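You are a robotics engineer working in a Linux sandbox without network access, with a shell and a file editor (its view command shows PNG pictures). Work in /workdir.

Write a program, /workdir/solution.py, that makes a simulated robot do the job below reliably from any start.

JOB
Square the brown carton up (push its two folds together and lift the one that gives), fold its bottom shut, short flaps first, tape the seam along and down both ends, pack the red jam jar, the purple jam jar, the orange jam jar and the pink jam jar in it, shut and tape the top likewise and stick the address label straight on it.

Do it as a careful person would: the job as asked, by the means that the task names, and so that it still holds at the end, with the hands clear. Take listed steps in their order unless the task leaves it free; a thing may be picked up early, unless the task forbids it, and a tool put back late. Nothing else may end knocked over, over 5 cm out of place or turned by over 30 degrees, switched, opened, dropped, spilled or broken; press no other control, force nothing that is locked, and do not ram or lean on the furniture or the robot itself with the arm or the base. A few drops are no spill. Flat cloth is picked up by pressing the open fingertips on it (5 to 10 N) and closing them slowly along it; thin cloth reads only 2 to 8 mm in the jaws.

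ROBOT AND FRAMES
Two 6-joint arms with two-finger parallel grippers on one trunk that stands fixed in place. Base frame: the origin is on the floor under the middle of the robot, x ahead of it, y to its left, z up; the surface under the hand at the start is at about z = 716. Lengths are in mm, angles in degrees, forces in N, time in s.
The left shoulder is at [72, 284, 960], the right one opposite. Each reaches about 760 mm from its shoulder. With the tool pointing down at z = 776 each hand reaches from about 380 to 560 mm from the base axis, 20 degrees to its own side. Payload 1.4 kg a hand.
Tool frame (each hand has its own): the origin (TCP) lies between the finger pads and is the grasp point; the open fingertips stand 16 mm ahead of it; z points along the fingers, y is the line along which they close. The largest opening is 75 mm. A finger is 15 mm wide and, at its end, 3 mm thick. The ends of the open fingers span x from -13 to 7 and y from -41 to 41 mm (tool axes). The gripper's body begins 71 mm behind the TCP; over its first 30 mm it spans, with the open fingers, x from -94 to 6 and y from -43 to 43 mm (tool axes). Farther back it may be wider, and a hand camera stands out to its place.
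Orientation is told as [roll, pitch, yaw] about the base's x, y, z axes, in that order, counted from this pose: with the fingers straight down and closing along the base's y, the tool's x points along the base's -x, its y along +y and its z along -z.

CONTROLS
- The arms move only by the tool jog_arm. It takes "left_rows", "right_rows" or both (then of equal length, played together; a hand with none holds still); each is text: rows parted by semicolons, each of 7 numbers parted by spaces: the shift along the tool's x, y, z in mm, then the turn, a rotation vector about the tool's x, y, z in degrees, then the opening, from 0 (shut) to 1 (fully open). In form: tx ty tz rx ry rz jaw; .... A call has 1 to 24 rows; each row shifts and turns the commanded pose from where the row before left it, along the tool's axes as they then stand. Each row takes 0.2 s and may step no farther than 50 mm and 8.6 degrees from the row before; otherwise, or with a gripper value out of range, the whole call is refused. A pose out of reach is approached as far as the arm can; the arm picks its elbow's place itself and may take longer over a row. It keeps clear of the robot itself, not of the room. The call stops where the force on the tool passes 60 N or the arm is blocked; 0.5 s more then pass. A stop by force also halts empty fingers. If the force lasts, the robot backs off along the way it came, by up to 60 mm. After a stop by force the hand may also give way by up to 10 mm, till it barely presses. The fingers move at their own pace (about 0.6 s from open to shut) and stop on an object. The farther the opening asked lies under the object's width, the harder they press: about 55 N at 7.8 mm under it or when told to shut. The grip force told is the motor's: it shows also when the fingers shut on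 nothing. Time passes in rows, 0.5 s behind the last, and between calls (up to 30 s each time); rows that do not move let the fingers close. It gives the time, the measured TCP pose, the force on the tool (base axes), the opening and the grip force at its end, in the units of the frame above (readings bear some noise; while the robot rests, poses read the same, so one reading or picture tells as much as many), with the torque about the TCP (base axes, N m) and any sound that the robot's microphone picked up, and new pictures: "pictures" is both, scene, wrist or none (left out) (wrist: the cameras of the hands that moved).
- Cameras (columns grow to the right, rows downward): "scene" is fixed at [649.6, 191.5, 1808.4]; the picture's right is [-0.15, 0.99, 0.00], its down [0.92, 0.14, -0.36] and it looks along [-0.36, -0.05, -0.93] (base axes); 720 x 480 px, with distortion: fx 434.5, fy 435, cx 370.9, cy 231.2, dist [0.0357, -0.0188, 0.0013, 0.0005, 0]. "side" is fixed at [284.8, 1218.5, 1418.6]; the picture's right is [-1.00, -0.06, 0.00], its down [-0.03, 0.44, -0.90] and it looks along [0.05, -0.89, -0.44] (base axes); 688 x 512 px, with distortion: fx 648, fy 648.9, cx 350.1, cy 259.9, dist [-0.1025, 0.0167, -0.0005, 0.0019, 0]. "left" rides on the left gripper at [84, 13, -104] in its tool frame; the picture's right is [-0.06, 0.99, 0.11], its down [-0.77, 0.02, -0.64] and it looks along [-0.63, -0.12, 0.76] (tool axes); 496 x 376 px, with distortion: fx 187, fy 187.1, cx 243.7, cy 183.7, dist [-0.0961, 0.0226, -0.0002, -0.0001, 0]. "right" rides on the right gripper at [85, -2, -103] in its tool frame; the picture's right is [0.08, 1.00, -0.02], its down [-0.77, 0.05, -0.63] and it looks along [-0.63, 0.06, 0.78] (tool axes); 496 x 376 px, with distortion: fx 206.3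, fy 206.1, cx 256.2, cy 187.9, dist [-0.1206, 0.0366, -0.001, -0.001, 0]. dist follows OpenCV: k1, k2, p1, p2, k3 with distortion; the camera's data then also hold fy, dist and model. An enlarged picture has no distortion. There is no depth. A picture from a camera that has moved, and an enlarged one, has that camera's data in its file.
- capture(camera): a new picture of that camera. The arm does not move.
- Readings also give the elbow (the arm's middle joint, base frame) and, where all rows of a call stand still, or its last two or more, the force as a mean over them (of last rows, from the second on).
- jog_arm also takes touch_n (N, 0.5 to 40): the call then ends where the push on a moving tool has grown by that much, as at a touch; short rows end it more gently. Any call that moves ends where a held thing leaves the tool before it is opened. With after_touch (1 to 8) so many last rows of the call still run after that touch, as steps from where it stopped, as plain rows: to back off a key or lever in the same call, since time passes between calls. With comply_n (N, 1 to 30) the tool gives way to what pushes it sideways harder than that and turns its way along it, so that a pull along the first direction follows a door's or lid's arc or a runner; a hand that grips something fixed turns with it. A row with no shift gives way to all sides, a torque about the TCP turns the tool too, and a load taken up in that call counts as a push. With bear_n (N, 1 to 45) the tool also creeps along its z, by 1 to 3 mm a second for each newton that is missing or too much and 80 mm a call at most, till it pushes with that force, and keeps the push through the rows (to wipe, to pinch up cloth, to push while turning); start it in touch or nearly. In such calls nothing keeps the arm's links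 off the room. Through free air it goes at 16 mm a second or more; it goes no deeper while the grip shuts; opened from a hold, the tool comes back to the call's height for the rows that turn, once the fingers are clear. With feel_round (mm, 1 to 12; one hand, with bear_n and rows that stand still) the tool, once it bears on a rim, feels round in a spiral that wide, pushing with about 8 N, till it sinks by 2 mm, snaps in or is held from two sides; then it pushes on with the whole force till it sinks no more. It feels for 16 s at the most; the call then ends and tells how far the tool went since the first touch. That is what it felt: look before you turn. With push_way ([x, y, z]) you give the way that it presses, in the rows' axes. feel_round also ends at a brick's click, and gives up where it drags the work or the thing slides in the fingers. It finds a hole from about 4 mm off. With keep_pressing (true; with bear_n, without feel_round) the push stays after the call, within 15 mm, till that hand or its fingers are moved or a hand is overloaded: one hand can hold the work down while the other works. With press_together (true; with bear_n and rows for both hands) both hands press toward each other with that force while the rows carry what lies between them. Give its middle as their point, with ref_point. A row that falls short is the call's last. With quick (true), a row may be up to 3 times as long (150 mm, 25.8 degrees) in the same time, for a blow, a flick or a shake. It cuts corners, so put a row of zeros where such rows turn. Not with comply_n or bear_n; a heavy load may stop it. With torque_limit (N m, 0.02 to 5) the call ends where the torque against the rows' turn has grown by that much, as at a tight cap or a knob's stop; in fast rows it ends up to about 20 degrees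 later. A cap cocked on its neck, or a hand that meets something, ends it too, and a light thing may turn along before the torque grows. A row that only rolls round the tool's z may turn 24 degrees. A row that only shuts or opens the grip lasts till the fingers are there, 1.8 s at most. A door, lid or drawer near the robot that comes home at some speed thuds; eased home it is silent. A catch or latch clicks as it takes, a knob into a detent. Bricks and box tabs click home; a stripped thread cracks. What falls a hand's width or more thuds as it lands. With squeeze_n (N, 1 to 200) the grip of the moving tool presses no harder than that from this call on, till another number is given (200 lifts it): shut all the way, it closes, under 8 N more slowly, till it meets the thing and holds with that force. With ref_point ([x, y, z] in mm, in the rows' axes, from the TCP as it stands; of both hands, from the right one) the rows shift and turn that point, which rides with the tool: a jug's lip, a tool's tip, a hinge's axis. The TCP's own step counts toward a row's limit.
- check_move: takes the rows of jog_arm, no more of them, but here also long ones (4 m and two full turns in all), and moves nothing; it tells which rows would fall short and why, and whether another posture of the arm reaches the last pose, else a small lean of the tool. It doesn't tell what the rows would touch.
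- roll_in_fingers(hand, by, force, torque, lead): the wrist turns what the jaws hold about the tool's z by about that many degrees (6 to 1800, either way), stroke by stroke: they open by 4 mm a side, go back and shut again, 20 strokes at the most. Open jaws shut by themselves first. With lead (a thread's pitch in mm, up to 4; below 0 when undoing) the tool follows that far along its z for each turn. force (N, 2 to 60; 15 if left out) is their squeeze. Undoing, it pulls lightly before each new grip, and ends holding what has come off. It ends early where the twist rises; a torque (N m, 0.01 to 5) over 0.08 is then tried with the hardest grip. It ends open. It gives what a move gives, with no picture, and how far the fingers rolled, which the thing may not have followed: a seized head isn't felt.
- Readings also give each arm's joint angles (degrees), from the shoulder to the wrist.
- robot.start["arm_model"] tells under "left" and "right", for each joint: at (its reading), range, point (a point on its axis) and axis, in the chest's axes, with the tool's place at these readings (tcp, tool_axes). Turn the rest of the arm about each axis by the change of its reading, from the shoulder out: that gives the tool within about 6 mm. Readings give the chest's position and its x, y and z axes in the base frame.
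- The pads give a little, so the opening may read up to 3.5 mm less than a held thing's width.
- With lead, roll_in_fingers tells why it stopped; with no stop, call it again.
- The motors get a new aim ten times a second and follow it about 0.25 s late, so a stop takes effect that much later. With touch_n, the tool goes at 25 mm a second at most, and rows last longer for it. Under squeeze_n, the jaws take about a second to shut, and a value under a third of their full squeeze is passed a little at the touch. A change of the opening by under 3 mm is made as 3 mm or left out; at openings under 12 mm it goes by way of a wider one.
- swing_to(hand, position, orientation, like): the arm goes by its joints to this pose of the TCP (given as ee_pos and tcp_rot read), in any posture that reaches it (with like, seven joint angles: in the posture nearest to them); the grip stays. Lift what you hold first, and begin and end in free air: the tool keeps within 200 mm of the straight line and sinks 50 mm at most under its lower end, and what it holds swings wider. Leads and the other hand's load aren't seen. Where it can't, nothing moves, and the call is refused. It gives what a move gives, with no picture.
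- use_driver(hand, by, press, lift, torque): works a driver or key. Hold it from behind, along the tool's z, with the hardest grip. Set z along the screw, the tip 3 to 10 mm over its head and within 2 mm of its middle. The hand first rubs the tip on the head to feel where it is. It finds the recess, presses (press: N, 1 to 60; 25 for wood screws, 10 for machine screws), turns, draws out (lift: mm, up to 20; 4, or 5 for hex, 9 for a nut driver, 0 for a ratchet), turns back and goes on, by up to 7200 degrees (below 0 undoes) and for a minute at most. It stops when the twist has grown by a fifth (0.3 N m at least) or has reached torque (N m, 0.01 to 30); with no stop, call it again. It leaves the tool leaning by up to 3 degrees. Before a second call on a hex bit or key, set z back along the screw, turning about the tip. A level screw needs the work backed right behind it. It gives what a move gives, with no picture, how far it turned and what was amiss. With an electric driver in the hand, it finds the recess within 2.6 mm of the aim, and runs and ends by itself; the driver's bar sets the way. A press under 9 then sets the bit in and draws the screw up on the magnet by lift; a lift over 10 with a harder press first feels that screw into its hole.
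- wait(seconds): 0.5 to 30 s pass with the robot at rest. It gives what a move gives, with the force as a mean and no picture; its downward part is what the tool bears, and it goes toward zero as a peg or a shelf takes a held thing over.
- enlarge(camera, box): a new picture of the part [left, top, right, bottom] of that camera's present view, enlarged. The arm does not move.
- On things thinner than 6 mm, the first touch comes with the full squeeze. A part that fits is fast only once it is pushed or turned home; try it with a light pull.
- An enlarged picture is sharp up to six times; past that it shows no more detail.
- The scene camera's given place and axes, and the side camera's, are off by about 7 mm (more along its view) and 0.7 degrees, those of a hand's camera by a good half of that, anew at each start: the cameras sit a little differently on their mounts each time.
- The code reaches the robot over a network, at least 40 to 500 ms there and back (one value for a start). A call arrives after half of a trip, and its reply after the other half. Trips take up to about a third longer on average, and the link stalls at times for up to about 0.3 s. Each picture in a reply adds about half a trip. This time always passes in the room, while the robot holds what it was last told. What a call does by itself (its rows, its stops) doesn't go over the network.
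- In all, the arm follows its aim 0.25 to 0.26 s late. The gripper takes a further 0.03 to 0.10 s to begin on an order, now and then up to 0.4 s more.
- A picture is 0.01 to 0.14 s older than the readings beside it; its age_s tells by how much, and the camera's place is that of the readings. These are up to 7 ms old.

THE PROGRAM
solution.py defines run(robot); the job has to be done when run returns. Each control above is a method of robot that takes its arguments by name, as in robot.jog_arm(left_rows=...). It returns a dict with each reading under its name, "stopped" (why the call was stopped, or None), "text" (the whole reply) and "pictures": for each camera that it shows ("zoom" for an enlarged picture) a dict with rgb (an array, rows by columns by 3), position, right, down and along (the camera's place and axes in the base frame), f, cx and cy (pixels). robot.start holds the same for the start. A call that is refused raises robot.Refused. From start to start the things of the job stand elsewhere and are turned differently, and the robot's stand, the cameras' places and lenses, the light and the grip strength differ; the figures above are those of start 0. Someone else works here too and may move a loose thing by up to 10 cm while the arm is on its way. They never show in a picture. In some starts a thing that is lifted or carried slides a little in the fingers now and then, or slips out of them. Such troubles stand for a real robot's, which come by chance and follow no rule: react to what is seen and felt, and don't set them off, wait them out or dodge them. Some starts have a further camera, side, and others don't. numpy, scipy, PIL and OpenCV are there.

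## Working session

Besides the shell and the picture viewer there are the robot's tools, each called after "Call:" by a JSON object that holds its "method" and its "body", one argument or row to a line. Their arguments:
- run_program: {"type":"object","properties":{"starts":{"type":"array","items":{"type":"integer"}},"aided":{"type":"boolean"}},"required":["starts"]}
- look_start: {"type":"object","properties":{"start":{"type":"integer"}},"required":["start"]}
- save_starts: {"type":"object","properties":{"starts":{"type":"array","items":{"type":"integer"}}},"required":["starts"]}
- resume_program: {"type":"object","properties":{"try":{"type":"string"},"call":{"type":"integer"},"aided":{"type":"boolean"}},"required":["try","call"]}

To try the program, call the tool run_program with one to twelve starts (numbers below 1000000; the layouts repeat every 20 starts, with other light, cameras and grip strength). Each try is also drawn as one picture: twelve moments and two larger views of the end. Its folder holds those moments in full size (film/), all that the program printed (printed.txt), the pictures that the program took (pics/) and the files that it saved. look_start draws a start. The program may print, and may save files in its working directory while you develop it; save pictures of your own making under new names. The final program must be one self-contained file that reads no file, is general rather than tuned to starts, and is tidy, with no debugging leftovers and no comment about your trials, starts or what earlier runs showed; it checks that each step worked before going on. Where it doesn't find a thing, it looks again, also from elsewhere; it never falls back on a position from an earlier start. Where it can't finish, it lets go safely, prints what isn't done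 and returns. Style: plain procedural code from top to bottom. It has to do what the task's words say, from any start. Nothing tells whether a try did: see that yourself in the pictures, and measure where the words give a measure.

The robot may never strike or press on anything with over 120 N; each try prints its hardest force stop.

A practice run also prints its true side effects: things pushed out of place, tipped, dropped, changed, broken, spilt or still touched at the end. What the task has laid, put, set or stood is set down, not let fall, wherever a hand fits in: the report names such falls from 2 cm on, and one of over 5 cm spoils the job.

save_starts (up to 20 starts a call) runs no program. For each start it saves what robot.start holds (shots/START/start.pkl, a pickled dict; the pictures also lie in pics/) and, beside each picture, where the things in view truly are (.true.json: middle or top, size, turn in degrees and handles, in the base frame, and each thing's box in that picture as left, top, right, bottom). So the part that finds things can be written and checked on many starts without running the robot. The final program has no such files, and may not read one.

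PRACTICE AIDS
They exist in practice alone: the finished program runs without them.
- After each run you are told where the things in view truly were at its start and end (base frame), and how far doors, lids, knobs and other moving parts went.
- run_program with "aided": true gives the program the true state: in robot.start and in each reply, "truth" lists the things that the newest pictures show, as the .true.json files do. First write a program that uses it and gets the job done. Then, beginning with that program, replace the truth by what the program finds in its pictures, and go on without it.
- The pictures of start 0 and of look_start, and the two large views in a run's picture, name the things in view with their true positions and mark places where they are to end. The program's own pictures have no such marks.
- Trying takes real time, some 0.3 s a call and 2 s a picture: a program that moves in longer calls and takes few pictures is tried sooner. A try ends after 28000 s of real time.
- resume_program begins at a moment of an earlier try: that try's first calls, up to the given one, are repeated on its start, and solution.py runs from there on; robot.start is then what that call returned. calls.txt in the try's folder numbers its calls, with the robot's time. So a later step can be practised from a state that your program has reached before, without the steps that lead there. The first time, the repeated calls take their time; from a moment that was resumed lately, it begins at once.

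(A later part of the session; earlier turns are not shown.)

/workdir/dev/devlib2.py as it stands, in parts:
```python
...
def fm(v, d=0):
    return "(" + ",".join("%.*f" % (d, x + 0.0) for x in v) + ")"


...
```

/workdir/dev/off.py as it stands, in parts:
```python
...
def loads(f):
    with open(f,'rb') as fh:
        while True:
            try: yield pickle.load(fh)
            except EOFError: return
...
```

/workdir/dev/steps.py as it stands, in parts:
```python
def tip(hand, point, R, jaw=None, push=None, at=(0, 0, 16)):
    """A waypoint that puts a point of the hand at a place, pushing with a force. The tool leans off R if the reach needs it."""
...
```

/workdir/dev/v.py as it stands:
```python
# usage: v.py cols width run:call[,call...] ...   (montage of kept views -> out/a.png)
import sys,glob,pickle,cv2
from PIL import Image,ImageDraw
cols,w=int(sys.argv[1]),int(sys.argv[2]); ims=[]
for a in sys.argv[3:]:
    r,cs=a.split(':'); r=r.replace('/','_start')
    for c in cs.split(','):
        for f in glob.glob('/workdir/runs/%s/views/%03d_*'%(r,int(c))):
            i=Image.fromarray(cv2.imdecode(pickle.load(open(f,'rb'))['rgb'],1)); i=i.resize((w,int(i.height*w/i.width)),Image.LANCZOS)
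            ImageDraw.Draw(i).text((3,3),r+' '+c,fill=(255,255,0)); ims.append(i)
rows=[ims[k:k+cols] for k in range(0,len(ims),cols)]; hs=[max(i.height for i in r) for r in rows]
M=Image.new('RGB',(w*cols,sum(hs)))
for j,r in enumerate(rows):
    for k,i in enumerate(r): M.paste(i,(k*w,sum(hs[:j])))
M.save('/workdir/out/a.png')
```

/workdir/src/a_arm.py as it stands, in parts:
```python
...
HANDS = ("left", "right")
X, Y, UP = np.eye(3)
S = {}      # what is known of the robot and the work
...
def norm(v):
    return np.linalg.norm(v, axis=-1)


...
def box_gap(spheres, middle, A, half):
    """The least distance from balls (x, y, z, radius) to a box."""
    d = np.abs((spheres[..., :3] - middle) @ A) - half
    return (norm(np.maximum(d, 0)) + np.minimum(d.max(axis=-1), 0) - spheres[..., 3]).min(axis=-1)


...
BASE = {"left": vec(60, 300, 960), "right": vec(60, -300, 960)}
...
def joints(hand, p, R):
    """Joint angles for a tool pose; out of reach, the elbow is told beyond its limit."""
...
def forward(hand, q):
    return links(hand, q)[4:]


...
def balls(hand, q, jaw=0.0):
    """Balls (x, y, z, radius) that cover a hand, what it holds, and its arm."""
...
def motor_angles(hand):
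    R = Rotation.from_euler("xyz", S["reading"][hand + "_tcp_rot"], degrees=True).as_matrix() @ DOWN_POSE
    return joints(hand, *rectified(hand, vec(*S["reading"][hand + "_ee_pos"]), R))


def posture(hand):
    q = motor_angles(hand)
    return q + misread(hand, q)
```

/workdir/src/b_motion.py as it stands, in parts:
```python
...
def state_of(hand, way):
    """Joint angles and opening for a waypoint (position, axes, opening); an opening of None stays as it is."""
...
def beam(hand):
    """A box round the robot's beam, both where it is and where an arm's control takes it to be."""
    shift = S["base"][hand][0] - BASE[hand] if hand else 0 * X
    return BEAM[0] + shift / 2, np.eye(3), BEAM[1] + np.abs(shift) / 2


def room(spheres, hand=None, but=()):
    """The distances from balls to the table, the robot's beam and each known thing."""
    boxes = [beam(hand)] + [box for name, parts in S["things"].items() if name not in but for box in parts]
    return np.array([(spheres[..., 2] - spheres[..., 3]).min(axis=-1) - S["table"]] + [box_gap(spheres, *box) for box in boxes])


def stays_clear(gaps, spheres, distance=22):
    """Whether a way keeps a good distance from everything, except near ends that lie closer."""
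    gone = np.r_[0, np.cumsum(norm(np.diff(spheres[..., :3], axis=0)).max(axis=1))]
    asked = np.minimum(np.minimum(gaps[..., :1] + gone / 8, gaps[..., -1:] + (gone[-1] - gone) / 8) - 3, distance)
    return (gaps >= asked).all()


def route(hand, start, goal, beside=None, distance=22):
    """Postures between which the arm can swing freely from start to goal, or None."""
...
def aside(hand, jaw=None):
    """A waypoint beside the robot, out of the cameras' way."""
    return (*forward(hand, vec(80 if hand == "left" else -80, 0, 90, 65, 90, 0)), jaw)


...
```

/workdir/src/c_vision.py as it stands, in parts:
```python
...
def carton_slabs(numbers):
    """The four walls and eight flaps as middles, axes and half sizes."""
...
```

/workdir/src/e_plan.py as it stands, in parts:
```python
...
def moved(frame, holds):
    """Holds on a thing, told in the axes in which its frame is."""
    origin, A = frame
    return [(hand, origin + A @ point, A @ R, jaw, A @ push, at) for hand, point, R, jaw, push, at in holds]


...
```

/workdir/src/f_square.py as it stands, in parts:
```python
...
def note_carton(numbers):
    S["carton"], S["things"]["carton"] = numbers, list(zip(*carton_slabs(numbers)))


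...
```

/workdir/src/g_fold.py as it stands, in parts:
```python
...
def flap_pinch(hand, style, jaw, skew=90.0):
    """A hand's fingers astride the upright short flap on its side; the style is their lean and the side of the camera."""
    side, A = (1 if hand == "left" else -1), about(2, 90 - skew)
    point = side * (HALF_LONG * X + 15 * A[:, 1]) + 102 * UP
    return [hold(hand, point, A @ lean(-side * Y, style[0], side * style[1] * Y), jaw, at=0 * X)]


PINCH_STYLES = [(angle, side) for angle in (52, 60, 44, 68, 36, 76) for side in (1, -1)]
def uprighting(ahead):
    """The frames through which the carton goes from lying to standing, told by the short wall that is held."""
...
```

Call:
{"method": "run_program", "body": {
  "starts": [0,8,13,19],
  "aided": true
}}

```text
start 0: the program ran to its end; ended at 238 s after 98 calls; force stops 0; side effects: none; picture: runs/062_start0/film.png
truly, at the start (base frame, mm): brown carton middle [369.0, 43.0, 718.0], turned -121.0 degrees; jam jar middle [200.0, -473.0, 756.0], turned 165.0 degrees; brown carton inside top [333.0, 65.0, 794.0], turned -121.0 degrees; jam jar middle [276.0, -470.0, 756.0], turned 31.0 degrees; jam jar middle [204.0, -359.0, 756.0], turned -46.0 degrees; jam jar middle [297.0, -369.0, 756.0], turned 140.0 degrees; address label middle [305.0, 418.0, 791.0], turned -88.0 degrees; brown carton back bottom flap middle [218.0, -41.0, 727.0], turned to 0.0 degrees (shut 90.0, open 0.0); brown carton back wall middle [292.0, -85.0, 727.0], turned to 178.0 degrees (shut 90.0, open 0.0); brown carton right bottom flap middle [208.0, -64.0, 720.0], turned to -0.0 degrees (shut 90.0, open 0.0); brown carton right wall middle [279.0, -107.0, 720.0], turned to 2.0 degrees (shut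 90.0, open 0.0); brown carton front bottom flap middle [295.0, 88.0, 718.0], turned to 0.0 degrees (shut 90.0, open 0.0); brown carton left bottom flap middle [311.0, 107.0, 724.0], turned to 0.0 degrees (shut 90.0, open 0.0); brown carton left wall middle [382.0, 65.0, 724.0], turned to 2.0 degrees (shut 90.0, open 0.0); brown carton back top flap middle [366.0, -130.0, 727.0], turned to 0.0 degrees (shut 90.0, open 0.0); brown carton right top flap middle [350.0, -149.0, 720.0], turned to -0.0 degrees (shut 90.0, open 0.0)
truly, at the end (base frame, mm): brown carton middle [461.0, -53.0, 718.0], turned -74.0 degrees; jam jar middle [200.0, -473.0, 756.0], turned 165.0 degrees; brown carton inside top [420.0, -65.0, 794.0], turned -74.0 degrees; jam jar middle [276.0, -470.0, 756.0], turned 31.0 degrees; jam jar middle [204.0, -359.0, 756.0], turned -46.0 degrees; jam jar middle [297.0, -369.0, 756.0], turned 140.0 degrees; address label middle [305.0, 418.0, 791.0], turned -88.0 degrees; brown carton front bottom flap middle [378.0, -77.0, 718.0], turned to -0.0 degrees (shut 90.0, open 0.0); brown carton right bottom flap middle [409.0, -170.0, 794.0], turned to 1.0 degrees (shut 90.0, open 0.0); brown carton right wall middle [489.0, -147.0, 795.0], turned to 92.5 degrees (shut 90.0, open 0.0); brown carton left bottom flap middle [352.0, 25.0, 794.0], turned to 0.0 degrees (shut 90.0, open 0.0); brown carton back bottom flap middle [385.0, -68.0, 896.0], turned to -39.8 degrees (shut 90.0, open 0.0); brown carton right top flap middle [568.0, -123.0, 794.0], turned to 0.4 degrees (shut 90.0, open 0.0); brown carton back wall middle [459.0, -46.0, 871.0], turned to 87.5 degrees (shut 90.0, open 0.0); brown carton left wall middle [431.0, 48.0, 794.0], turned to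 92.5 degrees (shut 90.0, open 0.0); brown carton back top flap middle [542.0, -22.0, 871.0], turned to 0.0 degrees (shut 90.0, open 0.0)
truly, parts that move: brown carton back bottom flap turns from 90 (shut) to 0 (open) degrees: 0 at the start, -89.1 to 0 on the way, -39.8 at the end; brown carton back wall turns from 90 (shut) to 0 (open) degrees: 178 at the start, 45 to 178 on the way, 87.5 at the end; brown carton right bottom flap turns from 90 (shut) to 0 (open) degrees: -0 at the start, -0.1 to 4.3 on the way, 1 at the end; brown carton right wall turns from 90 (shut) to 0 (open) degrees: 2 at the start, 2 to 135 on the way, 92.5 at the end; brown carton front bottom flap turns from 90 (shut) to 0 (open) degrees: 0 at the start, -0.1 to 1.3 on the way, -0 at the end; brown carton left bottom flap turns from 90 (shut) to 0 (open) degrees: 0 at the start, 0 to 0 on the way, 0 at the end; brown carton left wall turns from 90 (shut) to 0 (open) degrees: 2 at the start, 2 to 135 on the way, 92.5 at the end; brown carton back top flap turns from 90 (shut) to 0 (open) degrees: 0 at the start, 0 to 0 on the way, 0 at the end
calls 98 real 386

start 8: the program ran to its end; ended at 223 s after 101 calls; force stops 0; side effects: none; picture: runs/062_start8/film.png
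truly, at the start (base frame, mm): brown carton middle [490.0, 56.0, 728.0], turned -92.0 degrees; jam jar middle [404.0, -410.0, 764.0], turned 81.0 degrees; brown carton inside top [448.0, 58.0, 805.0], turned -92.0 degrees; jam jar middle [425.0, -314.0, 764.0], turned 14.0 degrees; jam jar middle [522.0, -363.0, 764.0], turned -23.0 degrees; jam jar middle [469.0, -422.0, 764.0], turned -18.0 degrees; address label middle [417.0, 453.0, 802.0], turned -76.0 degrees; hand towel middle [326.0, -770.0, 887.0], its own corners [[190.0, -1007.0, 887.0], [488.0, -983.0, 887.0], [457.0, -541.0, 887.0], [159.0, -565.0, 887.0]], 100% lying open; soap bar drawer middle [352.0, -704.0, 782.0], slid to 0.0 (shut 0.0, open 270.0); label feeder middle [442.0, 459.0, 764.0], turned -76.0 degrees; red tape gun middle [457.0, 305.0, 755.0], turned -5.0 degrees; jar tray middle [469.0, -369.0, 733.0], turned -112.0 degrees; brown carton left bottom flap middle [408.0, 84.0, 735.0], turned to 0.0 degrees (shut 90.0, open 0.0)
truly, at the end (base frame, mm): brown carton middle [544.0, 64.0, 728.0], turned -85.0 degrees; jam jar middle [404.0, -410.0, 764.0], turned 81.0 degrees; brown carton inside top [502.0, 60.0, 805.0], turned -85.0 degrees; jam jar middle [425.0, -314.0, 764.0], turned 14.0 degrees; jam jar middle [522.0, -363.0, 764.0], turned -23.0 degrees; jam jar middle [469.0, -422.0, 764.0], turned -18.0 degrees; address label middle [417.0, 453.0, 802.0], turned -76.0 degrees; brown carton right bottom flap middle [471.0, -42.0, 805.0], turned to 1.0 degrees (shut 90.0, open 0.0); brown carton front bottom flap middle [458.0, 56.0, 728.0], turned to 0.0 degrees (shut 90.0, open 0.0); brown carton back bottom flap middle [464.0, 62.0, 903.0], turned to -34.5 degrees (shut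 90.0, open 0.0); brown carton right wall middle [553.0, -35.0, 805.0], turned to 92.0 degrees (shut 90.0, open 0.0); brown carton back wall middle [543.0, 69.0, 882.0], turned to 88.0 degrees (shut 90.0, open 0.0); brown carton left bottom flap middle [452.0, 161.0, 805.0], turned to -0.1 degrees (shut 90.0, open 0.0); brown carton right top flap middle [635.0, -27.0, 805.0], turned to 1.0 degrees (shut 90.0, open 0.0); brown carton left wall middle [535.0, 168.0, 805.0], turned to 92.0 degrees (shut 90.0, open 0.0); brown carton back top flap middle [629.0, 77.0, 883.0], turned to -1.0 degrees (shut 90.0, open 0.0)
truly, parts that move: soap bar drawer slides from 0 (shut) to 270 (open) mm: 0 at the start, 0 to 0 on the way, 0 at the end; brown carton left bottom flap turns from 90 (shut) to 0 (open) degrees: 0 at the start, -0.1 to 0 on the way, -0.1 at the end; moth block drawer slides from 0 (shut) to 270 (open) mm: 0 at the start, 0 to 0 on the way, 0 at the end; brown carton right bottom flap turns from 90 (shut) to 0 (open) degrees: -0 at the start, -0 to 4.4 on the way, 1 at the end; brown carton back bottom flap turns from 90 (shut) to 0 (open) degrees: 0 at the start, -90.5 to 0 on the way, -34.5 at the end; brown carton right wall turns from 90 (shut) to 0 (open) degrees: 2 at the start, 2 to 135 on the way, 92 at the end; brown carton back wall turns from 90 (shut) to 0 (open) degrees: 178 at the start, 45 to 178 on the way, 88 at the end; brown carton front bottom flap turns from 90 (shut) to 0 (open) degrees: 0 at the start, -0.1 to 0.9 on the way, 0 at the end
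calls 101 real 330

start 13: the program ran to its end; ended at 126 s after 72 calls; force stops 0; side effects: jam carton back is still touched; jam carton back bottom is still touched; picture: runs/062_start13/film.png
truly, at the start (base frame, mm): brown carton middle [337.0, 91.0, 714.0], turned -99.0 degrees; jam jar middle [455.0, -335.0, 751.0], turned 73.0 degrees; brown carton inside top [295.0, 97.0, 790.0], turned -99.0 degrees; jam jar middle [413.0, -236.0, 751.0], turned 63.0 degrees; jam jar middle [391.0, -371.0, 751.0], turned 72.0 degrees; jam jar middle [347.0, -274.0, 751.0], turned -46.0 degrees; address label middle [362.0, 433.0, 787.0], turned -83.0 degrees; brown carton left wall middle [341.0, 115.0, 720.0], turned to 2.0 degrees (shut 90.0, open 0.0); brown carton left bottom flap middle [259.0, 129.0, 720.0], turned to 0.0 degrees (shut 90.0, open 0.0); jar tray middle [402.0, -309.0, 718.0], turned 113.0 degrees; brown carton front bottom flap middle [252.0, 104.0, 714.0], turned to 0.0 degrees (shut 90.0, open 0.0); brown carton left top flap middle [422.0, 102.0, 720.0], turned to 0.0 degrees (shut 90.0, open 0.0); brown carton front top flap middle [422.0, 77.0, 714.0], turned to 0.0 degrees (shut 90.0, open 0.0); brown carton back wall middle [313.0, -57.0, 723.0], turned to 178.0 degrees (shut 90.0, open 0.0); brown carton back bottom flap middle [228.0, -44.0, 723.0], turned to 0.0 degrees (shut 90.0, open 0.0); brown carton right wall middle [309.0, -82.0, 716.0], turned to 2.0 degrees (shut 90.0, open 0.0)
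truly, at the end (base frame, mm): brown carton middle [455.0, 129.0, 714.0], turned -88.0 degrees; jam jar middle [455.0, -335.0, 751.0], turned 73.0 degrees; brown carton inside top [413.0, 127.0, 790.0], turned -88.0 degrees; jam jar middle [413.0, -236.0, 751.0], turned 63.0 degrees; jam jar middle [391.0, -371.0, 751.0], turned 72.0 degrees; jam jar middle [347.0, -274.0, 751.0], turned -46.0 degrees; address label middle [362.0, 433.0, 787.0], turned -83.0 degrees; brown carton back bottom flap middle [385.0, -24.0, 749.0], turned to -44.3 degrees (shut 90.0, open 0.0); brown carton back wall middle [461.0, -21.0, 723.0], turned to 178.0 degrees (shut 90.0, open 0.0); brown carton front top flap middle [541.0, 133.0, 714.0], turned to 1.0 degrees (shut 90.0, open 0.0); brown carton left wall middle [454.0, 154.0, 720.0], turned to 2.0 degrees (shut 90.0, open 0.0); brown carton right bottom flap middle [380.0, -49.0, 716.0], turned to -0.0 degrees (shut 90.0, open 0.0); brown carton back top flap middle [547.0, -17.0, 723.0], turned to -0.7 degrees (shut 90.0, open 0.0); brown carton left top flap middle [536.0, 157.0, 721.0], turned to -0.6 degrees (shut 90.0, open 0.0); brown carton front bottom flap middle [369.0, 126.0, 714.0], turned to 0.0 degrees (shut 90.0, open 0.0); brown carton left bottom flap middle [371.0, 151.0, 720.0], turned to 0.0 degrees (shut 90.0, open 0.0)
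truly, parts that move: brown carton left wall turns from 90 (shut) to 0 (open) degrees: 2 at the start, 2 to 2 on the way, 2 at the end; brown carton left bottom flap turns from 90 (shut) to 0 (open) degrees: 0 at the start, 0 to 0 on the way, 0 at the end; brown carton front bottom flap turns from 90 (shut) to 0 (open) degrees: 0 at the start, 0 to 0 on the way, 0 at the end; brown carton left top flap turns from 90 (shut) to 0 (open) degrees: 0 at the start, -0.6 to 0.1 on the way, -0.6 at the end; brown carton front top flap turns from 90 (shut) to 0 (open) degrees: 0 at the start, 0 to 1 on the way, 1 at the end; brown carton back wall turns from 90 (shut) to 0 (open) degrees: 178 at the start, 178 to 178 on the way, 178 at the end; brown carton back bottom flap turns from 90 (shut) to 0 (open) degrees: 0 at the start, -44.3 to 0 on the way, -44.3 at the end; brown carton right wall turns from 90 (shut) to 0 (open) degrees: 2 at the start, 2 to 2 on the way, 2 at the end
calls 72 real 162

start 19: the program ran to its end; ended at 102 s after 72 calls; force stops 0; side effects: jam carton back is still touched; jam carton back bottom is still touched; picture: runs/062_start19/film.png
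truly, at the start (base frame, mm): brown carton middle [441.0, 152.0, 726.0], turned -85.0 degrees; jam jar middle [397.0, -208.0, 762.0], turned -114.0 degrees; brown carton inside top [399.0, 149.0, 803.0], turned -85.0 degrees; jam jar middle [423.0, -276.0, 762.0], turned 78.0 degrees; jam jar middle [462.0, -184.0, 762.0], turned -109.0 degrees; jam jar middle [492.0, -284.0, 762.0], turned -29.0 degrees; address label middle [448.0, 555.0, 800.0], turned -91.0 degrees; brown carton left bottom flap middle [357.0, 171.0, 733.0], turned to 0.0 degrees (shut 90.0, open 0.0); brown carton front bottom flap middle [355.0, 145.0, 726.0], turned to 0.0 degrees (shut 90.0, open 0.0); brown carton left wall middle [439.0, 177.0, 733.0], turned to 2.0 degrees (shut 90.0, open 0.0); brown carton left top flap middle [522.0, 184.0, 733.0], turned to 0.0 degrees (shut 90.0, open 0.0); brown carton front top flap middle [527.0, 159.0, 726.0], turned to 0.0 degrees (shut 90.0, open 0.0); brown carton back bottom flap middle [367.0, -4.0, 735.0], turned to 0.0 degrees (shut 90.0, open 0.0); brown carton back wall middle [453.0, 3.0, 735.0], turned to 178.0 degrees (shut 90.0, open 0.0); brown carton right bottom flap middle [373.0, -29.0, 729.0], turned to -0.0 degrees (shut 90.0, open 0.0); hand towel middle [390.0, -713.0, 885.0], its own corners [[259.0, -953.0, 885.0], [556.0, -923.0, 885.0], [516.0, -483.0, 885.0], [219.0, -512.0, 885.0]], 100% lying open
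truly, at the end (base frame, mm): brown carton middle [475.0, 164.0, 726.0], turned -97.0 degrees; jam jar middle [397.0, -208.0, 762.0], turned -114.0 degrees; brown carton inside top [434.0, 169.0, 803.0], turned -97.0 degrees; jam jar middle [423.0, -276.0, 762.0], turned 78.0 degrees; jam jar middle [462.0, -184.0, 762.0], turned -109.0 degrees; jam jar middle [492.0, -284.0, 762.0], turned -29.0 degrees; address label middle [448.0, 555.0, 800.0], turned -91.0 degrees; brown carton back bottom flap middle [378.0, 25.0, 756.0], turned to -33.6 degrees (shut 90.0, open 0.0); brown carton right bottom flap middle [372.0, 1.0, 729.0], turned to -0.0 degrees (shut 90.0, open 0.0); brown carton left wall middle [478.0, 189.0, 733.0], turned to 2.0 degrees (shut 90.0, open 0.0); brown carton back wall middle [457.0, 16.0, 735.0], turned to 178.0 degrees (shut 90.0, open 0.0); brown carton front top flap middle [561.0, 154.0, 726.0], turned to 0.0 degrees (shut 90.0, open 0.0); brown carton left top flap middle [560.0, 179.0, 733.0], turned to 0.0 degrees (shut 90.0, open 0.0); brown carton back top flap middle [543.0, 5.0, 735.0], turned to 0.0 degrees (shut 90.0, open 0.0); brown carton right wall middle [454.0, -10.0, 729.0], turned to 2.0 degrees (shut 90.0, open 0.0); brown carton front bottom flap middle [390.0, 175.0, 726.0], turned to 0.0 degrees (shut 90.0, open 0.0)
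truly, parts that move: brown carton left bottom flap turns from 90 (shut) to 0 (open) degrees: 0 at the start, 0 to 0 on the way, 0 at the end; brown carton front bottom flap turns from 90 (shut) to 0 (open) degrees: 0 at the start, 0 to 0 on the way, 0 at the end; brown carton left wall turns from 90 (shut) to 0 (open) degrees: 2 at the start, 2 to 2 on the way, 2 at the end; brown carton left top flap turns from 90 (shut) to 0 (open) degrees: 0 at the start, 0 to 0 on the way, 0 at the end; brown carton front top flap turns from 90 (shut) to 0 (open) degrees: 0 at the start, 0 to 0 on the way, 0 at the end; brown carton back bottom flap turns from 90 (shut) to 0 (open) degrees: 0 at the start, -33.6 to 0 on the way, -33.6 at the end; brown carton back wall turns from 90 (shut) to 0 (open) degrees: 178 at the start, 178 to 178 on the way, 178 at the end; brown carton right bottom flap turns from 90 (shut) to 0 (open) degrees: -0 at the start, -0 to -0 on the way, -0 at the end
calls 72 real 140
```

```bash
cd /workdir && dev/l 062 62 0 8 13 19 | grep -v -E "^\[[0-9]+\] (gun|label|tray)" | cut -c1-330; grep TROUBLE runs/062*/log.txt | cut -c1-600
```

```text
== 0
[62] see 1 (366,45,719) y-121 sk2 (0,0,3,0)(0,0,0,0) (0.97) sd0.7 
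[62] flat goal (470,-60,-75) 22
[64] see 1 (366,45,719) y-121 sk2 (0,0,3,0)(0,0,1,0) (0.96) sd0.8 ERR (-3,1,1) y0 sk0 (0,0,3,0)(0,_,1,0)
[68] see 1 (456,-52,719) y-74 sk2 (0,0,4,0)(0,0,1,0) (0.98) sd0.7 ERR (-4,1,1) y0 sk0 (0,0,4,0)(0,_,1,0)
[70] see 1 (456,-52,719) y-74 sk2 (0,0,3,0)(0,0,1,0) (0.99) sd0.6 ERR (-4,1,1) y0 sk0 (0,0,3,0)(0,_,1,0)
[74] @ lifted (460,-53,718) y-73 sk2 (0,0,-89,0)(0,_,0,0) L(497,-115,10) F(0,-1,-21) g0 R(476,-173,103) F(4,2,3) g75
[77] see 1 (457,-52,719) y-73 sk2 (0,0,-48,0)(0,0,1,0) (0.97) sd0.7 ERR (-4,2,1) y0 sk0 (0,0,-2,0)(0,_,1,0)
[80] see 1 (457,-52,719) y-74 sk2 (0,0,-44,0)(0,0,1,0) (0.96) sd0.7 ERR (-4,2,1) y0 sk0 (0,0,-4,0)(0,_,1,_)
[82] @ pinned (461,-53,718) y-74 sk2 (0,0,-41,0)(0,_,0,_) L(362,-158,1) F(2,0,-23) g0 R(438,-334,4) F(0,2,-3) g0
[85] @ opened (461,-53,719) y-74 t1 r0 sk83 (1,4,-39,0)(_,0,0,_) L(362,-158,1) F(3,0,-23) g0 R(391,-196,142) F(0,2,1) g0
[88] see 1 (457,-51,719) y-74 sk30 (0,0,-44,2)(0,0,1,0) (0.99) sd0.7 ERR (-3,2,1) y0 sk0 (0,-1,-4,2)(0,0,1,_)
[90] see 1 (457,-51,719) y-74 sk31 (0,0,-45,3)(0,0,2,1) (0.99) sd0.7 ERR (-3,2,1) y0 sk1 (0,-1,-5,3)(_,0,2,1)
[94] @ over (461,-54,719) y-74 sk135 (0,1,-40,0)(0,0,0,_) L(348,-110,1) F(3,0,-24) g0 R(444,-68,98) F(-1,7,-10) g0
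[98] see 1 (457,-52,719) y-74 sk93 (0,0,-43,1)(0,0,2,0) (0.98) sd0.8 ERR (-3,1,1) y0 sk0 (0,-1,-3,1)(_,0,2,_)
[98] ===== part2
[98] spot (400,-10,36) 19
[98] TROUBLE no free way for the arm
== 8
[62] see 1 (489,57,728) y-92 sk2 (0,0,-4,0)(0,0,0,0) (0.85) sd0.7 
[62] flat goal (480,60,-100) 18
[65] see 1 (492,57,728) y-92 sk2 (0,0,-4,0)(0,0,1,0) (0.93) sd1.1 ERR (2,1,-1) y0 sk0 (0,0,-4,_)(0,0,1,0)
[69] @ lifted (491,56,728) y-92 sk2 (0,0,-90,_)(1,1,-1,-1) L(517,-15,15) F(0,-2,-22) g0 R(472,-64,104) F(5,-1,1) g75
[71] see 1 (492,56,728) y-91 sk2 (0,0,-40,0)(0,0,1,0) (0.95) sd0.8 ERR (1,1,-1) y0 sk0 (0,0,6,_)(-1,-1,2,1)
[75] see 1 (491,56,728) y-92 sk2 (0,0,-39,0)(0,0,1,0) (0.89) sd0.7 ERR (0,1,-1) y0 sk0 (0,0,4,0)(_,-1,_,_)
[77] @ pinned (493,54,728) y-92 sk2 (0,0,-42,0)(_,1,_,_) L(372,-11,2) F(4,-1,-26) g0 R(386,-204,5) F(0,4,-6) g0
[80] @ opened (493,57,728) y-92 sk83 (0,4,-43,0)(1,1,-1,_) L(372,-9,2) F(4,-1,-26) g0 R(390,-59,148) F(0,2,0) g0
[83] see 1 (494,58,728) y-91 sk30 (0,1,-43,0)(0,0,1,1) (0.99) sd0.7 ERR (1,1,-1) y0 sk1 (0,0,0,0)(_,-1,2,_)
[85] see 1 (494,58,728) y-91 sk30 (0,1,-39,0)(0,0,2,1) (0.98) sd0.7 ERR (1,1,-1) y0 sk1 (0,0,4,0)(_,-1,3,_)
[89] @ over (495,55,729) y-92 sk135 (0,1,-42,_)(1,1,-1,_) L(373,40,-1) F(4,-1,-27) g0 R(476,48,102) F(2,8,-9) g0
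[94] see 1 (497,57,728) y-91 sk92 (0,1,-43,0)(0,1,2,1) (0.97) sd0.8 ERR (1,1,-1) y0 sk0 (0,0,-1,0)(_,0,3,_)
[94] ===== part2
[94] spot (400,30,28) 29
[98] see 1 (497,57,728) y-91 sk92 (0,1,-44,0)(0,1,2,1) (0.96) sd1.1 ERR (1,1,-1) y0 sk0 (0,0,-1,0)(_,0,3,_)
[101] @ pinched (544,64,728) y-85 sk92 (0,1,-34,0)(_,1,-1,_) L(104,627,305) F(0,-1,2) g0 R(403,-38,81) F(0,0,0) g0
[101] TROUBLE the flap was missed
== 13
[62] see 1 (338,91,715) y-99 sk2 (0,0,-1,0)(0,0,1,0) (0.97) sd0.7 
[62] flat goal (440,130,-85) -8
[64] see 1 (338,91,715) y-99 sk2 (0,0,0,0)(0,0,1,0) (0.95) sd0.7 ERR (1,0,1) y0 sk0 (0,_,0,0)(0,_,1,0)
[67] see 1 (454,131,715) y-89 sk2 (0,0,-1,0)(0,0,1,1) (1.00) sd0.8 ERR (1,0,1) y0 sk0 (0,_,-1,0)(0,_,2,0)
[69] see 1 (454,131,715) y-89 sk2 (0,0,0,0)(0,0,1,1) (0.97) sd0.9 ERR (1,0,1) y0 sk0 (0,_,0,0)(0,_,2,0)
[72]    >> right hand out of reach, approached as far as the arm can: row 7 (row 7: the arm would meet the other arm; short by 3.0 mm and 1.0 degrees)
[72] TROUBLE row 7 (row 7: the arm would meet the other arm; short by 3.0 mm and 1.0 degrees)
== 19
[62] see 1 (441,155,726) y-85 sk2 (0,0,-2,0)(0,0,1,0) (1.00) sd0.8 
[62] flat goal (480,170,-95) 5
[64] see 1 (442,155,726) y-85 sk2 (0,0,-1,0)(0,0,1,0) (0.99) sd0.8 ERR (0,3,-1) y0 sk0 (_,0,_,0)(0,0,1,0)
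[67] see 1 (475,168,726) y-97 sk2 (0,0,0,1)(0,0,1,0) (1.00) sd0.9 ERR (0,3,-1) y0 sk0 (_,0,_,1)(0,0,1,0)
[69] see 1 (475,168,726) y-97 sk2 (0,0,-1,1)(0,0,2,0) (0.97) sd1.3 ERR (0,3,-1) y0 sk0 (0,0,-1,_)(0,_,2,0)
[70]    !! ARMS 30 / 33 -2
[72]    >> right hand out of reach, approached as far as the arm can: row 5 (row 5: the arm would meet the other arm; short by 3.0 mm and 1.0 degrees)
[72] TROUBLE row 5 (row 5: the arm would meet the other arm; short by 3.0 mm and 1.0 degrees)
runs/062_start0/log.txt:[98] TROUBLE no free way for the arm
runs/062_start13/log.txt:[72] TROUBLE row 7 (row 7: the arm would meet the other arm; short by 3.0 mm and 1.0 degrees)
runs/062_start19/log.txt:[72] TROUBLE row 5 (row 5: the arm would meet the other arm; short by 3.0 mm and 1.0 degrees)
runs/062_start8/log.txt:[101] TROUBLE the flap was missed
```

```bash
cd /workdir && cat > /tmp/a.py <<'E'
exec(open('/workdir/dev/off.py').read())
for r in ['062_start13','062_start19','062_start0','062_start8','061_start8','061_start13']:
    fs=sorted(glob.glob(f'/workdir/runs/{r}/state/*.pkl'),key=lambda f:int(f.split('/')[-1][:-4]))
    S.update(pickle.load(open(fs[-1],'rb'))); print(r,[fm(S['base'][h][0]-BASE[h]) for h in HANDS],[fm(S['offsets'][h],1) for h in HANDS])
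    S['base']={h:(BASE[h],np.eye(3)) for h in HANDS}
    for n,clock,d,tr in loads(f'/workdir/runs/{r}/moves.pkl'):
        B=[balls(h,d[h][0],d[h][2][6]) for h in HANDS]
        g=norm(B[0][:,None,:3]-B[1][None,:,:3])-B[0][:,None,3]-B[1][None,:,3]
        if g.min()<25: print('  ',n,round(g.min()),np.array(np.unravel_index(g.argmin(),g.shape)),[fm(d[h][0]) for h in HANDS])
E
python3 /tmp/a.py
```

```text
062_start13 ['(-14,4,3)', '(1,-2,4)'] ['(-0.1,0.2,-0.2,-3.4,0.8,-2.0)', '(0.3,0.5,0.3,-0.2,0.8,3.5)']
062_start19 ['(27,-1,-5)', '(2,0,2)'] ['(0.3,0.4,-0.3,7.4,-0.7,0.6)', '(-0.1,0.4,0.4,0.2,-0.8,-2.8)']
   70 24 [23 19] ['(-15,64,82,29,119,29)', '(57,60,69,44,103,-24)']
   71 -5 [23 19] ['(-15,64,82,29,119,29)', '(56,55,68,42,113,-26)']
   72 -10 [24 19] ['(-15,64,82,29,119,29)', '(56,53,68,42,116,-27)']
062_start0 ['(15,3,-1)', '(8,-1,3)'] ['(-0.0,0.5,0.3,3.1,0.8,0.3)', '(0.2,0.2,0.6,1.7,0.4,0.2)']
062_start8 ['(-11,-3,2)', '(-10,4,4)'] ['(-0.7,0.4,0.2,-3.1,-2.2,3.0)', '(0.5,0.4,0.3,-2.8,2.8,2.2)']
061_start8 ['(-11,-3,2)', '(-10,4,4)'] ['(-0.7,0.4,0.2,-3.1,-2.2,3.0)', '(0.5,0.4,0.3,-2.8,2.8,2.1)']
061_start13 ['(-14,4,2)', '(1,-1,4)'] ['(-0.1,0.2,-0.2,-3.4,0.8,-1.9)', '(0.3,0.4,0.3,-0.2,0.9,3.5)']
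```

```bash
cd /workdir && python3 dev/v.py 3 420 062/8:69,98,101 && ls runs/062_start8/film runs/062_start8/pics | head -20
```

```text
runs/062_start8/film:
00_0s.png
01_11s.png
02_28s.png
03_42s.png
04_55s.png
05_75s.png
06_94s.png
07_107s.png
08_120s.png
09_138s.png
10_193s.png
11_223s.png

runs/062_start8/pics:
000_left.json
000_left.png
000_right.json
000_right.png
000_scene.json
```

```bash
cd /workdir && sed -i 's/if g.min()<25:/if g.min()<45 and n>62:/' /tmp/a.py && python3 /tmp/a.py | cut -c1-150; cat dev/coll.py | head -60; python3 - <<'E'
from PIL import Image
import glob
a=Image.open(sorted(glob.glob('/workdir/runs/062_start13/film/*'))[-1]); b=Image.open('/workdir/out/a.png'); print(a.size,b.size)
M=Image.new('RGB',(max(a.width,b.width),a.height+b.height)); M.paste(a,(0,0)); M.paste(b,(0,a.height)); M.save('/workdir/out/b.png')
E
```

```text
062_start13 ['(-14,4,3)', '(1,-2,4)'] ['(-0.1,0.2,-0.2,-3.4,0.8,-2.0)', '(0.3,0.5,0.3,-0.2,0.8,3.5)']
   70 44 [23 19] ['(-18,70,75,35,116,17)', '(54,51,91,29,100,-42)']
   71 25 [24 19] ['(-18,70,75,35,116,17)', '(53,45,91,25,109,-44)']
   72 26 [24 19] ['(-18,70,75,35,116,17)', '(53,42,91,24,113,-45)']
062_start19 ['(27,-1,-5)', '(2,0,2)'] ['(0.3,0.4,-0.3,7.4,-0.7,0.6)', '(-0.1,0.4,0.4,0.2,-0.8,-2.8)']
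   68 37 [24 20] ['(-15,52,77,37,130,27)', '(57,55,67,50,103,-24)']
   70 24 [23 19] ['(-15,64,82,29,119,29)', '(57,60,69,44,103,-24)']
   71 -5 [23 19] ['(-15,64,82,29,119,29)', '(56,55,68,42,113,-26)']
   72 -10 [24 19] ['(-15,64,82,29,119,29)', '(56,53,68,42,116,-27)']
062_start0 ['(15,3,-1)', '(8,-1,3)'] ['(-0.0,0.5,0.3,3.1,0.8,0.3)', '(0.2,0.2,0.6,1.7,0.4,0.2)']
   76 40 [10  7] ['(-36,62,58,23,113,-23)', '(26,9,127,17,94,-81)']
062_start8 ['(-11,-3,2)', '(-10,4,4)'] ['(-0.7,0.4,0.2,-3.1,-2.2,3.0)', '(0.5,0.4,0.3,-2.8,2.8,2.2)']
   73 27 [11  2] ['(-55,31,128,-12,78,50)', '(43,30,95,39,105,-49)']
061_start8 ['(-11,-3,2)', '(-10,4,4)'] ['(-0.7,0.4,0.2,-3.1,-2.2,3.0)', '(0.5,0.4,0.3,-2.8,2.8,2.1)']
061_start13 ['(-14,4,2)', '(1,-1,4)'] ['(-0.1,0.2,-0.2,-3.4,0.8,-1.9)', '(0.3,0.4,0.3,-0.2,0.9,3.5)']
   63 40 [19 19] ['(-29,41,92,51,90,2)', '(37,36,101,43,89,-3)']
   65 41 [19 19] ['(-27,52,91,37,86,3)', '(34,49,94,30,91,-4)']
   74 44 [12 11] ['(-19,52,85,20,121,-6)', '(28,58,62,41,89,-3)']
import sys,itertools; sys.path.insert(0,'/workdir/dev')
from lib import *
def hand_pts(jaw):
    P=[]
    for s in (1,-1):
        for z in np.linspace(14,-68,8):
            lo=np.interp(z,[-71,16],[-78,-8]); th=np.interp(z,[-71,16],[9,2])
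            for x in np.linspace(lo+th,7-th,1+int((7-lo)/12)): P.append((x,s*(jaw*37.5+th),z,th))
    return np.vstack([P,HAND_BALLS[5:]])
def fine(h,p,R,jaw):
    H=hand_pts(jaw); B=balls(h,p,R)
    return np.vstack([np.column_stack([p+H[:,:3]@R.T,H[:,3]]),B[len(HAND_BALLS):]])
def apart(a,b): return (np.linalg.norm(a[:,None,:3]-b[None,:,:3],axis=2)-a[:,None,3]-b[None,:,3]).min()
def flap_gap(P,c,out,ang,long=True):
    al=UP*cos(ang)-out*sin(ang); t=np.cross(UP,out)
    return box_gap(P,c+out*(76.75 if long else 101.75)+UP*(48.2 if long else 44.4)+al*38,np.column_stack([t,al,np.cross(t,al)]),vec(100 if long else 75,38,2))
def tip(p,R,jaw=0,at=(0,0,16)): return p-R@vec(*at),R,jaw
def lean(way,a,x): return axes(unit(way)*sin(a)-UP*cos(a),x=x)
def marks(seq):
    m=[99,99,99,99]
    for lr in seq:
        B=[]
        for i,(h,x) in enumerate(zip(HANDS,lr)):
            if x is None: continue
            m[i]=min(m[i],joints(h,*x[:2])[1]); B.append(fine(h,*x)); m[2]=min(m[2],beam_gap(B[-1]))
        if len(B)==2: m[3]=min(m[3],apart(*B))
    return np.array(m)
def best(f,*grids,n=1):
    r=[]
    for g in itertools.product(*grids):
        m=marks(f(*g)); r.append((min(m*[2,2,1,1]),g,m.round().astype(int).tolist()))
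    return ' '.join('%s%s'%x[1:] for x in sorted(r)[::-1][:n]).replace(', ',',')
(640, 400) (1260, 281)
```

View /workdir/out/b.png

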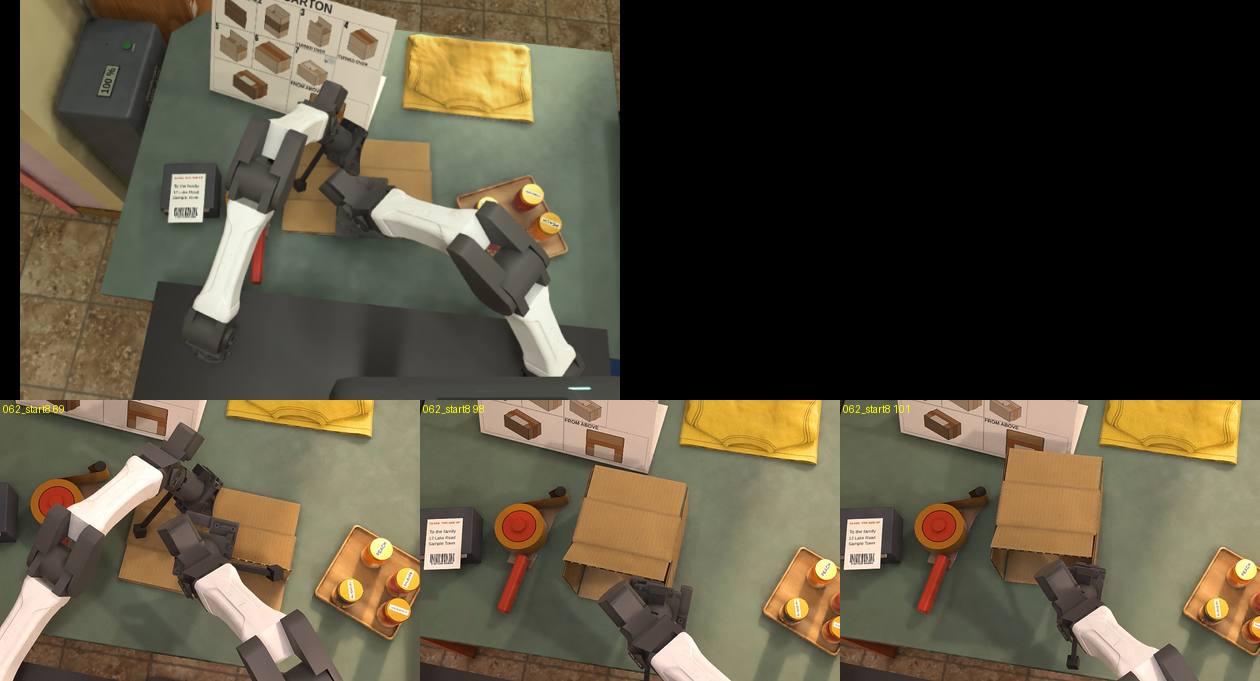

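```bash
cd /workdir && cat >> dev/off.py <<'E'
def state(r,n=10**6):
    r=r.replace('/','_start'); k=max(k for k in (int(f[:-4]) for f in os.listdir(f'/workdir/runs/{r}/state')) if k<=n)
    S.clear(); S.update(pickle.load(open(f'/workdir/runs/{r}/state/{k}.pkl','rb'))); return k
def pair(a,b):
    g=norm(a[:,None,:3]-b[None,:,:3])-a[:,None,3]-b[None,:,3]; return '%.0f%s'%(g.min(),fm(np.unravel_index(g.argmin(),g.shape)))
def onto(a,slabs):
    g=np.array([box_gap(a[:,None],*s) for s in zip(*slabs)]); return ' '.join('s%d:%.0f(b%d)'%(k,x.min(),x.argmin()) for k,x in enumerate(g) if x.min()<15)
E
cat > /tmp/a.py <<'E'
exec(open('/workdir/dev/off.py').read())
for r in ['062/13','062/19']:
    state(r); M={h:motor_angles(h) for h in HANDS}
    for nom in (0,1):
        if nom: S['base']={h:(BASE[h],np.eye(3)) for h in HANDS}
        print(r,nom,pair(balls('left',M['left']),balls('right',S['sent']['right'],1)),pair(balls('left',S['sent']['left']),balls('right',S['sent']['right'],1)),pair(balls('left',M['left']),balls('right',M['right'],1)))
state('062/8',98); S['carton']=list(loads('/workdir/runs/062_start8/fits.pkl'))[-1][3]
for st in PINCH_STYLES:
    h=moved(uprighting(0)[0],flap_pinch('right',st,.8))[0]; q=state_of('right',tip(*h))
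    print(st,fm(h[1]),fm(q),onto(balls('right',q[:6],.8),carton_slabs(S['carton'])))
for n in (99,100): state('062/8',n); print(fm(S['aim']['right']),fm(posture('right')))
E
python3 /tmp/a.py; grep -n "def stand" -A28 dev/steps.py
```

```text
062/13 0 29(23,19) 30(24,19) 42(23,19)
062/13 1 32(23,19) 26(24,19) 46(23,19)
062/19 0 13(24,19) -3(24,19) 34(25,20)
062/19 1 3(23,19) -10(24,19) 24(23,19)
(52, 1) (393,-39,819) (54,37,114,18,125,-114,1) s5:6(b1) s6:10(b18)
(52, -1) (393,-39,819) (44,29,112,12,117,37,1) s5:4(b2) s6:-18(b8)
(60, 1) (393,-39,819) (53,36,109,26,119,-113,1) s5:6(b1) s6:8(b17)
(60, -1) (393,-39,819) (42,32,104,22,111,38,1) s1:11(b8) s2:6(b8) s5:4(b2) s6:-20(b13)
(44, 1) (393,-39,819) (56,38,116,12,132,-113,1) s5:6(b1) s6:12(b18)
(44, -1) (393,-39,819) (46,28,119,-0,123,36,1) s5:4(b2) s6:-18(b8)
(68, 1) (393,-39,819) (51,36,105,33,113,-114,1) s5:5(b2) s6:5(b17)
(68, -1) (393,-39,819) (39,36,96,33,105,38,1) s1:0(b8) s2:-4(b8) s5:2(b8) s6:-29(b13)
(36, 1) (393,-39,819) (57,40,118,4,137,-114,1) s5:6(b1)
(36, -1) (393,-39,819) (48,28,126,-13,129,34,1) s5:5(b2) s6:-11(b8)
(76, 1) (393,-39,819) (49,38,99,41,108,-113,1) s5:1(b2) s6:-1(b16)
(76, -1) (393,-39,819) (37,41,87,43,100,37,1) s1:-9(b8) s2:-12(b8) s5:-5(b8) s6:-22(b13)
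(44,29,112,12,117,37,1) (44,29,112,11,117,38)
(44,29,112,12,117,37,0) (44,29,112,11,117,38)
29:def stand_up(robot):
30-    c, B = true_box('bottom')
31-    at, G = vec(-101.75, -22, 104), axes(vec(0, sin(60), -cos(60)), x=vec(0, -1, 0))
32-    p, R = c + B @ at, B @ G
33-    swing(robot, right=(p - R[:, 2] * 110 - B[:, 0] * 60, R, 0.9))
34-    move(robot, right=[(p - R[:, 2] * 90,), (p,)], step=15)
35-    grip(robot, right=0)
36-    bshow('pinched')
37-    goal, E = vec(446, -38, S['table'] + 124), turn(UP, 16)
38-    spin = rotvec(E @ B.T)
39-    way = []
40-    for k in np.linspace(0, 1, 15):
41-        A = from_rotvec(spin * k) @ B
42-        m = c + (goal - c) * k
43-        m[2] = S['table'] + np.interp(k, [0, 0.7, 1], [4, 4, 14]) + np.abs(A[2]) @ vec(104, 79, 125)
44-        way.append((m + A @ at, A @ G))
45-    move(robot, right=way, step=15)
46-    bshow('turned')
47-    p, R = goal + E @ at, E @ G
48-    move(robot, right=(p + UP * 3,), step=8)
49-    bshow('down')
50-    grip(robot, right=0.6)
51-    move(robot, right=tip('right', p - R[:, 2] * 50 + UP * 20, R), step=15)
52-    bshow('free')
53-
54-
55-def flap_point(hinge, out, angle, radius):
56-    return hinge + (UP * cos(angle) - out * sin(angle)) * radius + facing(out, angle) * 3 + UP * 4
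57-
```

```bash
cd /workdir && cat > /tmp/a.py <<'E'
exec(open('/workdir/dev/off.py').read())
state('062/0'); note_carton(list(loads('/workdir/runs/062_start0/fits.pkl'))[-1][3])
B={h:balls(h,S['aim'][h][:6]) for h in HANDS}
print(S['aim'],pair(*B.values()))
for h in HANDS: print(h,onto(B[h],carton_slabs(S['carton'])),room(B[h],h))
g=state_of('left',aside('left')); print(room(balls('left',g[:6]),'left'))
print(route('left',S['aim']['left'],g,B['right']),route('left',S['aim']['left'],g))
E
python3 /tmp/a.py
```

```text
{'left': array([-71.2,  48.9,  93.1,  15.3,  59.6,  21.7,   0. ]), 'right': array([ -2.2,  59.5,  49.8,  80.7,  55.9, -42.7,   0. ])} 98(19,29)
left  [ 42.2   6.7 215.4 212.2 220.7 259.4 251.9 154.7 273.4 260.3 260.7 264.3 162.4 150.3 150.5 156.3 264.8 249.3 249.9 250.1 165.1 151.4 150.4 149.8 293.1 342.6 416.1  97.5 123.5 103.5 115.9  42.5  55.6
  78.8  39.8 188.3 198.3 199.  204.6]
right  [127.6  53.  517.8 466.9 425.7 611.  637.9 187.  217.5 220.7 213.1 213.2 171.  176.4 173.9 171.1 189.5 189.7 193.8 199.6 154.8 154.7 164.8 154.8 207.9 194.5 237.1 156.7  92.5  98.2 295.7 161.5  96.3
 105.7 297.  170.5 103.  108.2 301.7]
[257.6  80.6 239.5 307.6 381.7 269.9 258.2 640.4 761.2 752.6 749.2 748.9 655.  647.8 643.7 643.5 772.3 767.3 761.9 761.7 684.7 682.6 675.7 675.6 606.7 732.9 899.3 475.  572.6 399.7 400.1 448.  548.4
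 361.5 366.9 526.6 612.5 459.1 454.1]
None None
```

```bash
cd /workdir && cat >> /tmp/a.py <<'E'
p,R=forward('left',S['aim']['left'][:6]); print(p,R)
for rise in (0,20,40,80,130,200):
    q=joints('left',p+UP*rise,R); b=balls('left',q); g=box_gap(b[:,None],*beam('left')); print(rise,q,g.min().round(),g.argmin(),b[g.argmin()],onto(b,carton_slabs(S['carton'])))
E
python3 /tmp/a.py | tail -9
```

```text
[ 319.3 -100.5  772.4] [[ 0.   0.8  0.6]
 [ 1.   0.1 -0.2]
 [-0.2  0.6 -0.8]]
0 [-71.2  48.9  93.1  15.3  59.6  21.7] 7.0 15 [ 215.8 -117.6  915.6   31. ] 
20 [-71.2  46.2  92.6  18.4  59.6  21.7] 21.0 15 [ 215.8 -117.6  935.6   31. ] 
40 [-71.1  43.8  91.7  21.7  59.6  21.7] 31.0 14 [ 235.1 -122.4  930.5   31. ] 
80 [-71.   39.6  88.9  28.6  59.6  21.8] 50.0 10 [ 253.5 -103.7  898.1   19. ] 
130 [-70.9  35.8  83.3  38.1  59.7  21.9] 68.0 10 [ 253.5 -103.7  948.1   19. ] 
200 [-70.8  33.5  70.9  52.7  59.7  22.1] 72.0 30 [  73.1  269.4 1004.1   38. ] 
```

```bash
cd /workdir && cat >> /tmp/a.py <<'E'
g=state_of('left',aside('left')); print(g, S['aim']['left'])
q=joints('left',p+UP*200,R)
for a,b in ((S['aim']['left'][:6],q),(q,g[:6])):
    sp=balls('left',np.linspace(a,b,30)); G=room(sp,'left'); print(G.min(0),G.argmin(0),stays_clear(G,sp))
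E
python3 /tmp/a.py | tail -9
```

```text
0 [-71.2  48.9  93.1  15.3  59.6  21.7] 7.0 15 [ 215.8 -117.6  915.6   31. ] 
20 [-71.2  46.2  92.6  18.4  59.6  21.7] 21.0 15 [ 215.8 -117.6  935.6   31. ] 
40 [-71.1  43.8  91.7  21.7  59.6  21.7] 31.0 14 [ 235.1 -122.4  930.5   31. ] 
80 [-71.   39.6  88.9  28.6  59.6  21.8] 50.0 10 [ 253.5 -103.7  898.1   19. ] 
130 [-70.9  35.8  83.3  38.1  59.7  21.9] 68.0 10 [ 253.5 -103.7  948.1   19. ] 
200 [-70.8  33.5  70.9  52.7  59.7  22.1] 72.0 30 [  73.1  269.4 1004.1   38. ] 
[80.  0. 90. 65. 90.  0.  0.] [-71.2  48.9  93.1  15.3  59.6  21.7   0. ]
[ 6.7 11.2 16.1 21.3 25.9 29.2 33.  37.2 41.8 46.1 44.8 44.3 44.5 45.5 47.2 45.  41.7 39.1 37.3 35.8 32.4 30.  28.8 28.9 30.3 32.8 36.2 40.5 45.3 50.3] [ 1  1  1  1  1  1  1  1  1 33 33 33 33 33 33 33 33 33 33 33 33 33 33 33 33 33 33 33 33 33] True
[50.3 37.5 49.8 73.8 74.4 74.9 75.4 75.9 76.4 76.8 77.2 77.6 77.9 78.3 78.6 78.9 79.1 79.4 79.6 79.8 80.  80.1 80.2 80.4 80.5 80.5 80.6 80.6 80.6 80.6] [33 33 33  1  1  1  1  1  1  1  1  1  1  1  1  1  1  1  1  1  1  1  1  1  1  1  1  1  1  1] True
```

```bash
cd /workdir && cat >> /tmp/a.py <<'E'
_s=stays_clear; N=[]
def stays_clear(G,sp,d=22):
    r=_s(G,sp,d); N.append((r,G.min().round(),G[:,0].min().round(),G[:,-1].min().round())); return r
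print(route('left',S['aim']['left'],g)); print(len(N),sum(n[0] for n in N),N[:5])
E
python3 /tmp/a.py | tail -2 | sed 's/np.float64//g'
```

```text
None
3624 21 [(np.False_, (-32.0), (7.0), (81.0)), (np.False_, (-32.0), (7.0), (81.0)), (np.False_, (-31.0), (7.0), (81.0)), (np.False_, (-33.0), (7.0), (81.0)), (np.False_, (-33.0), (7.0), (81.0))]
```

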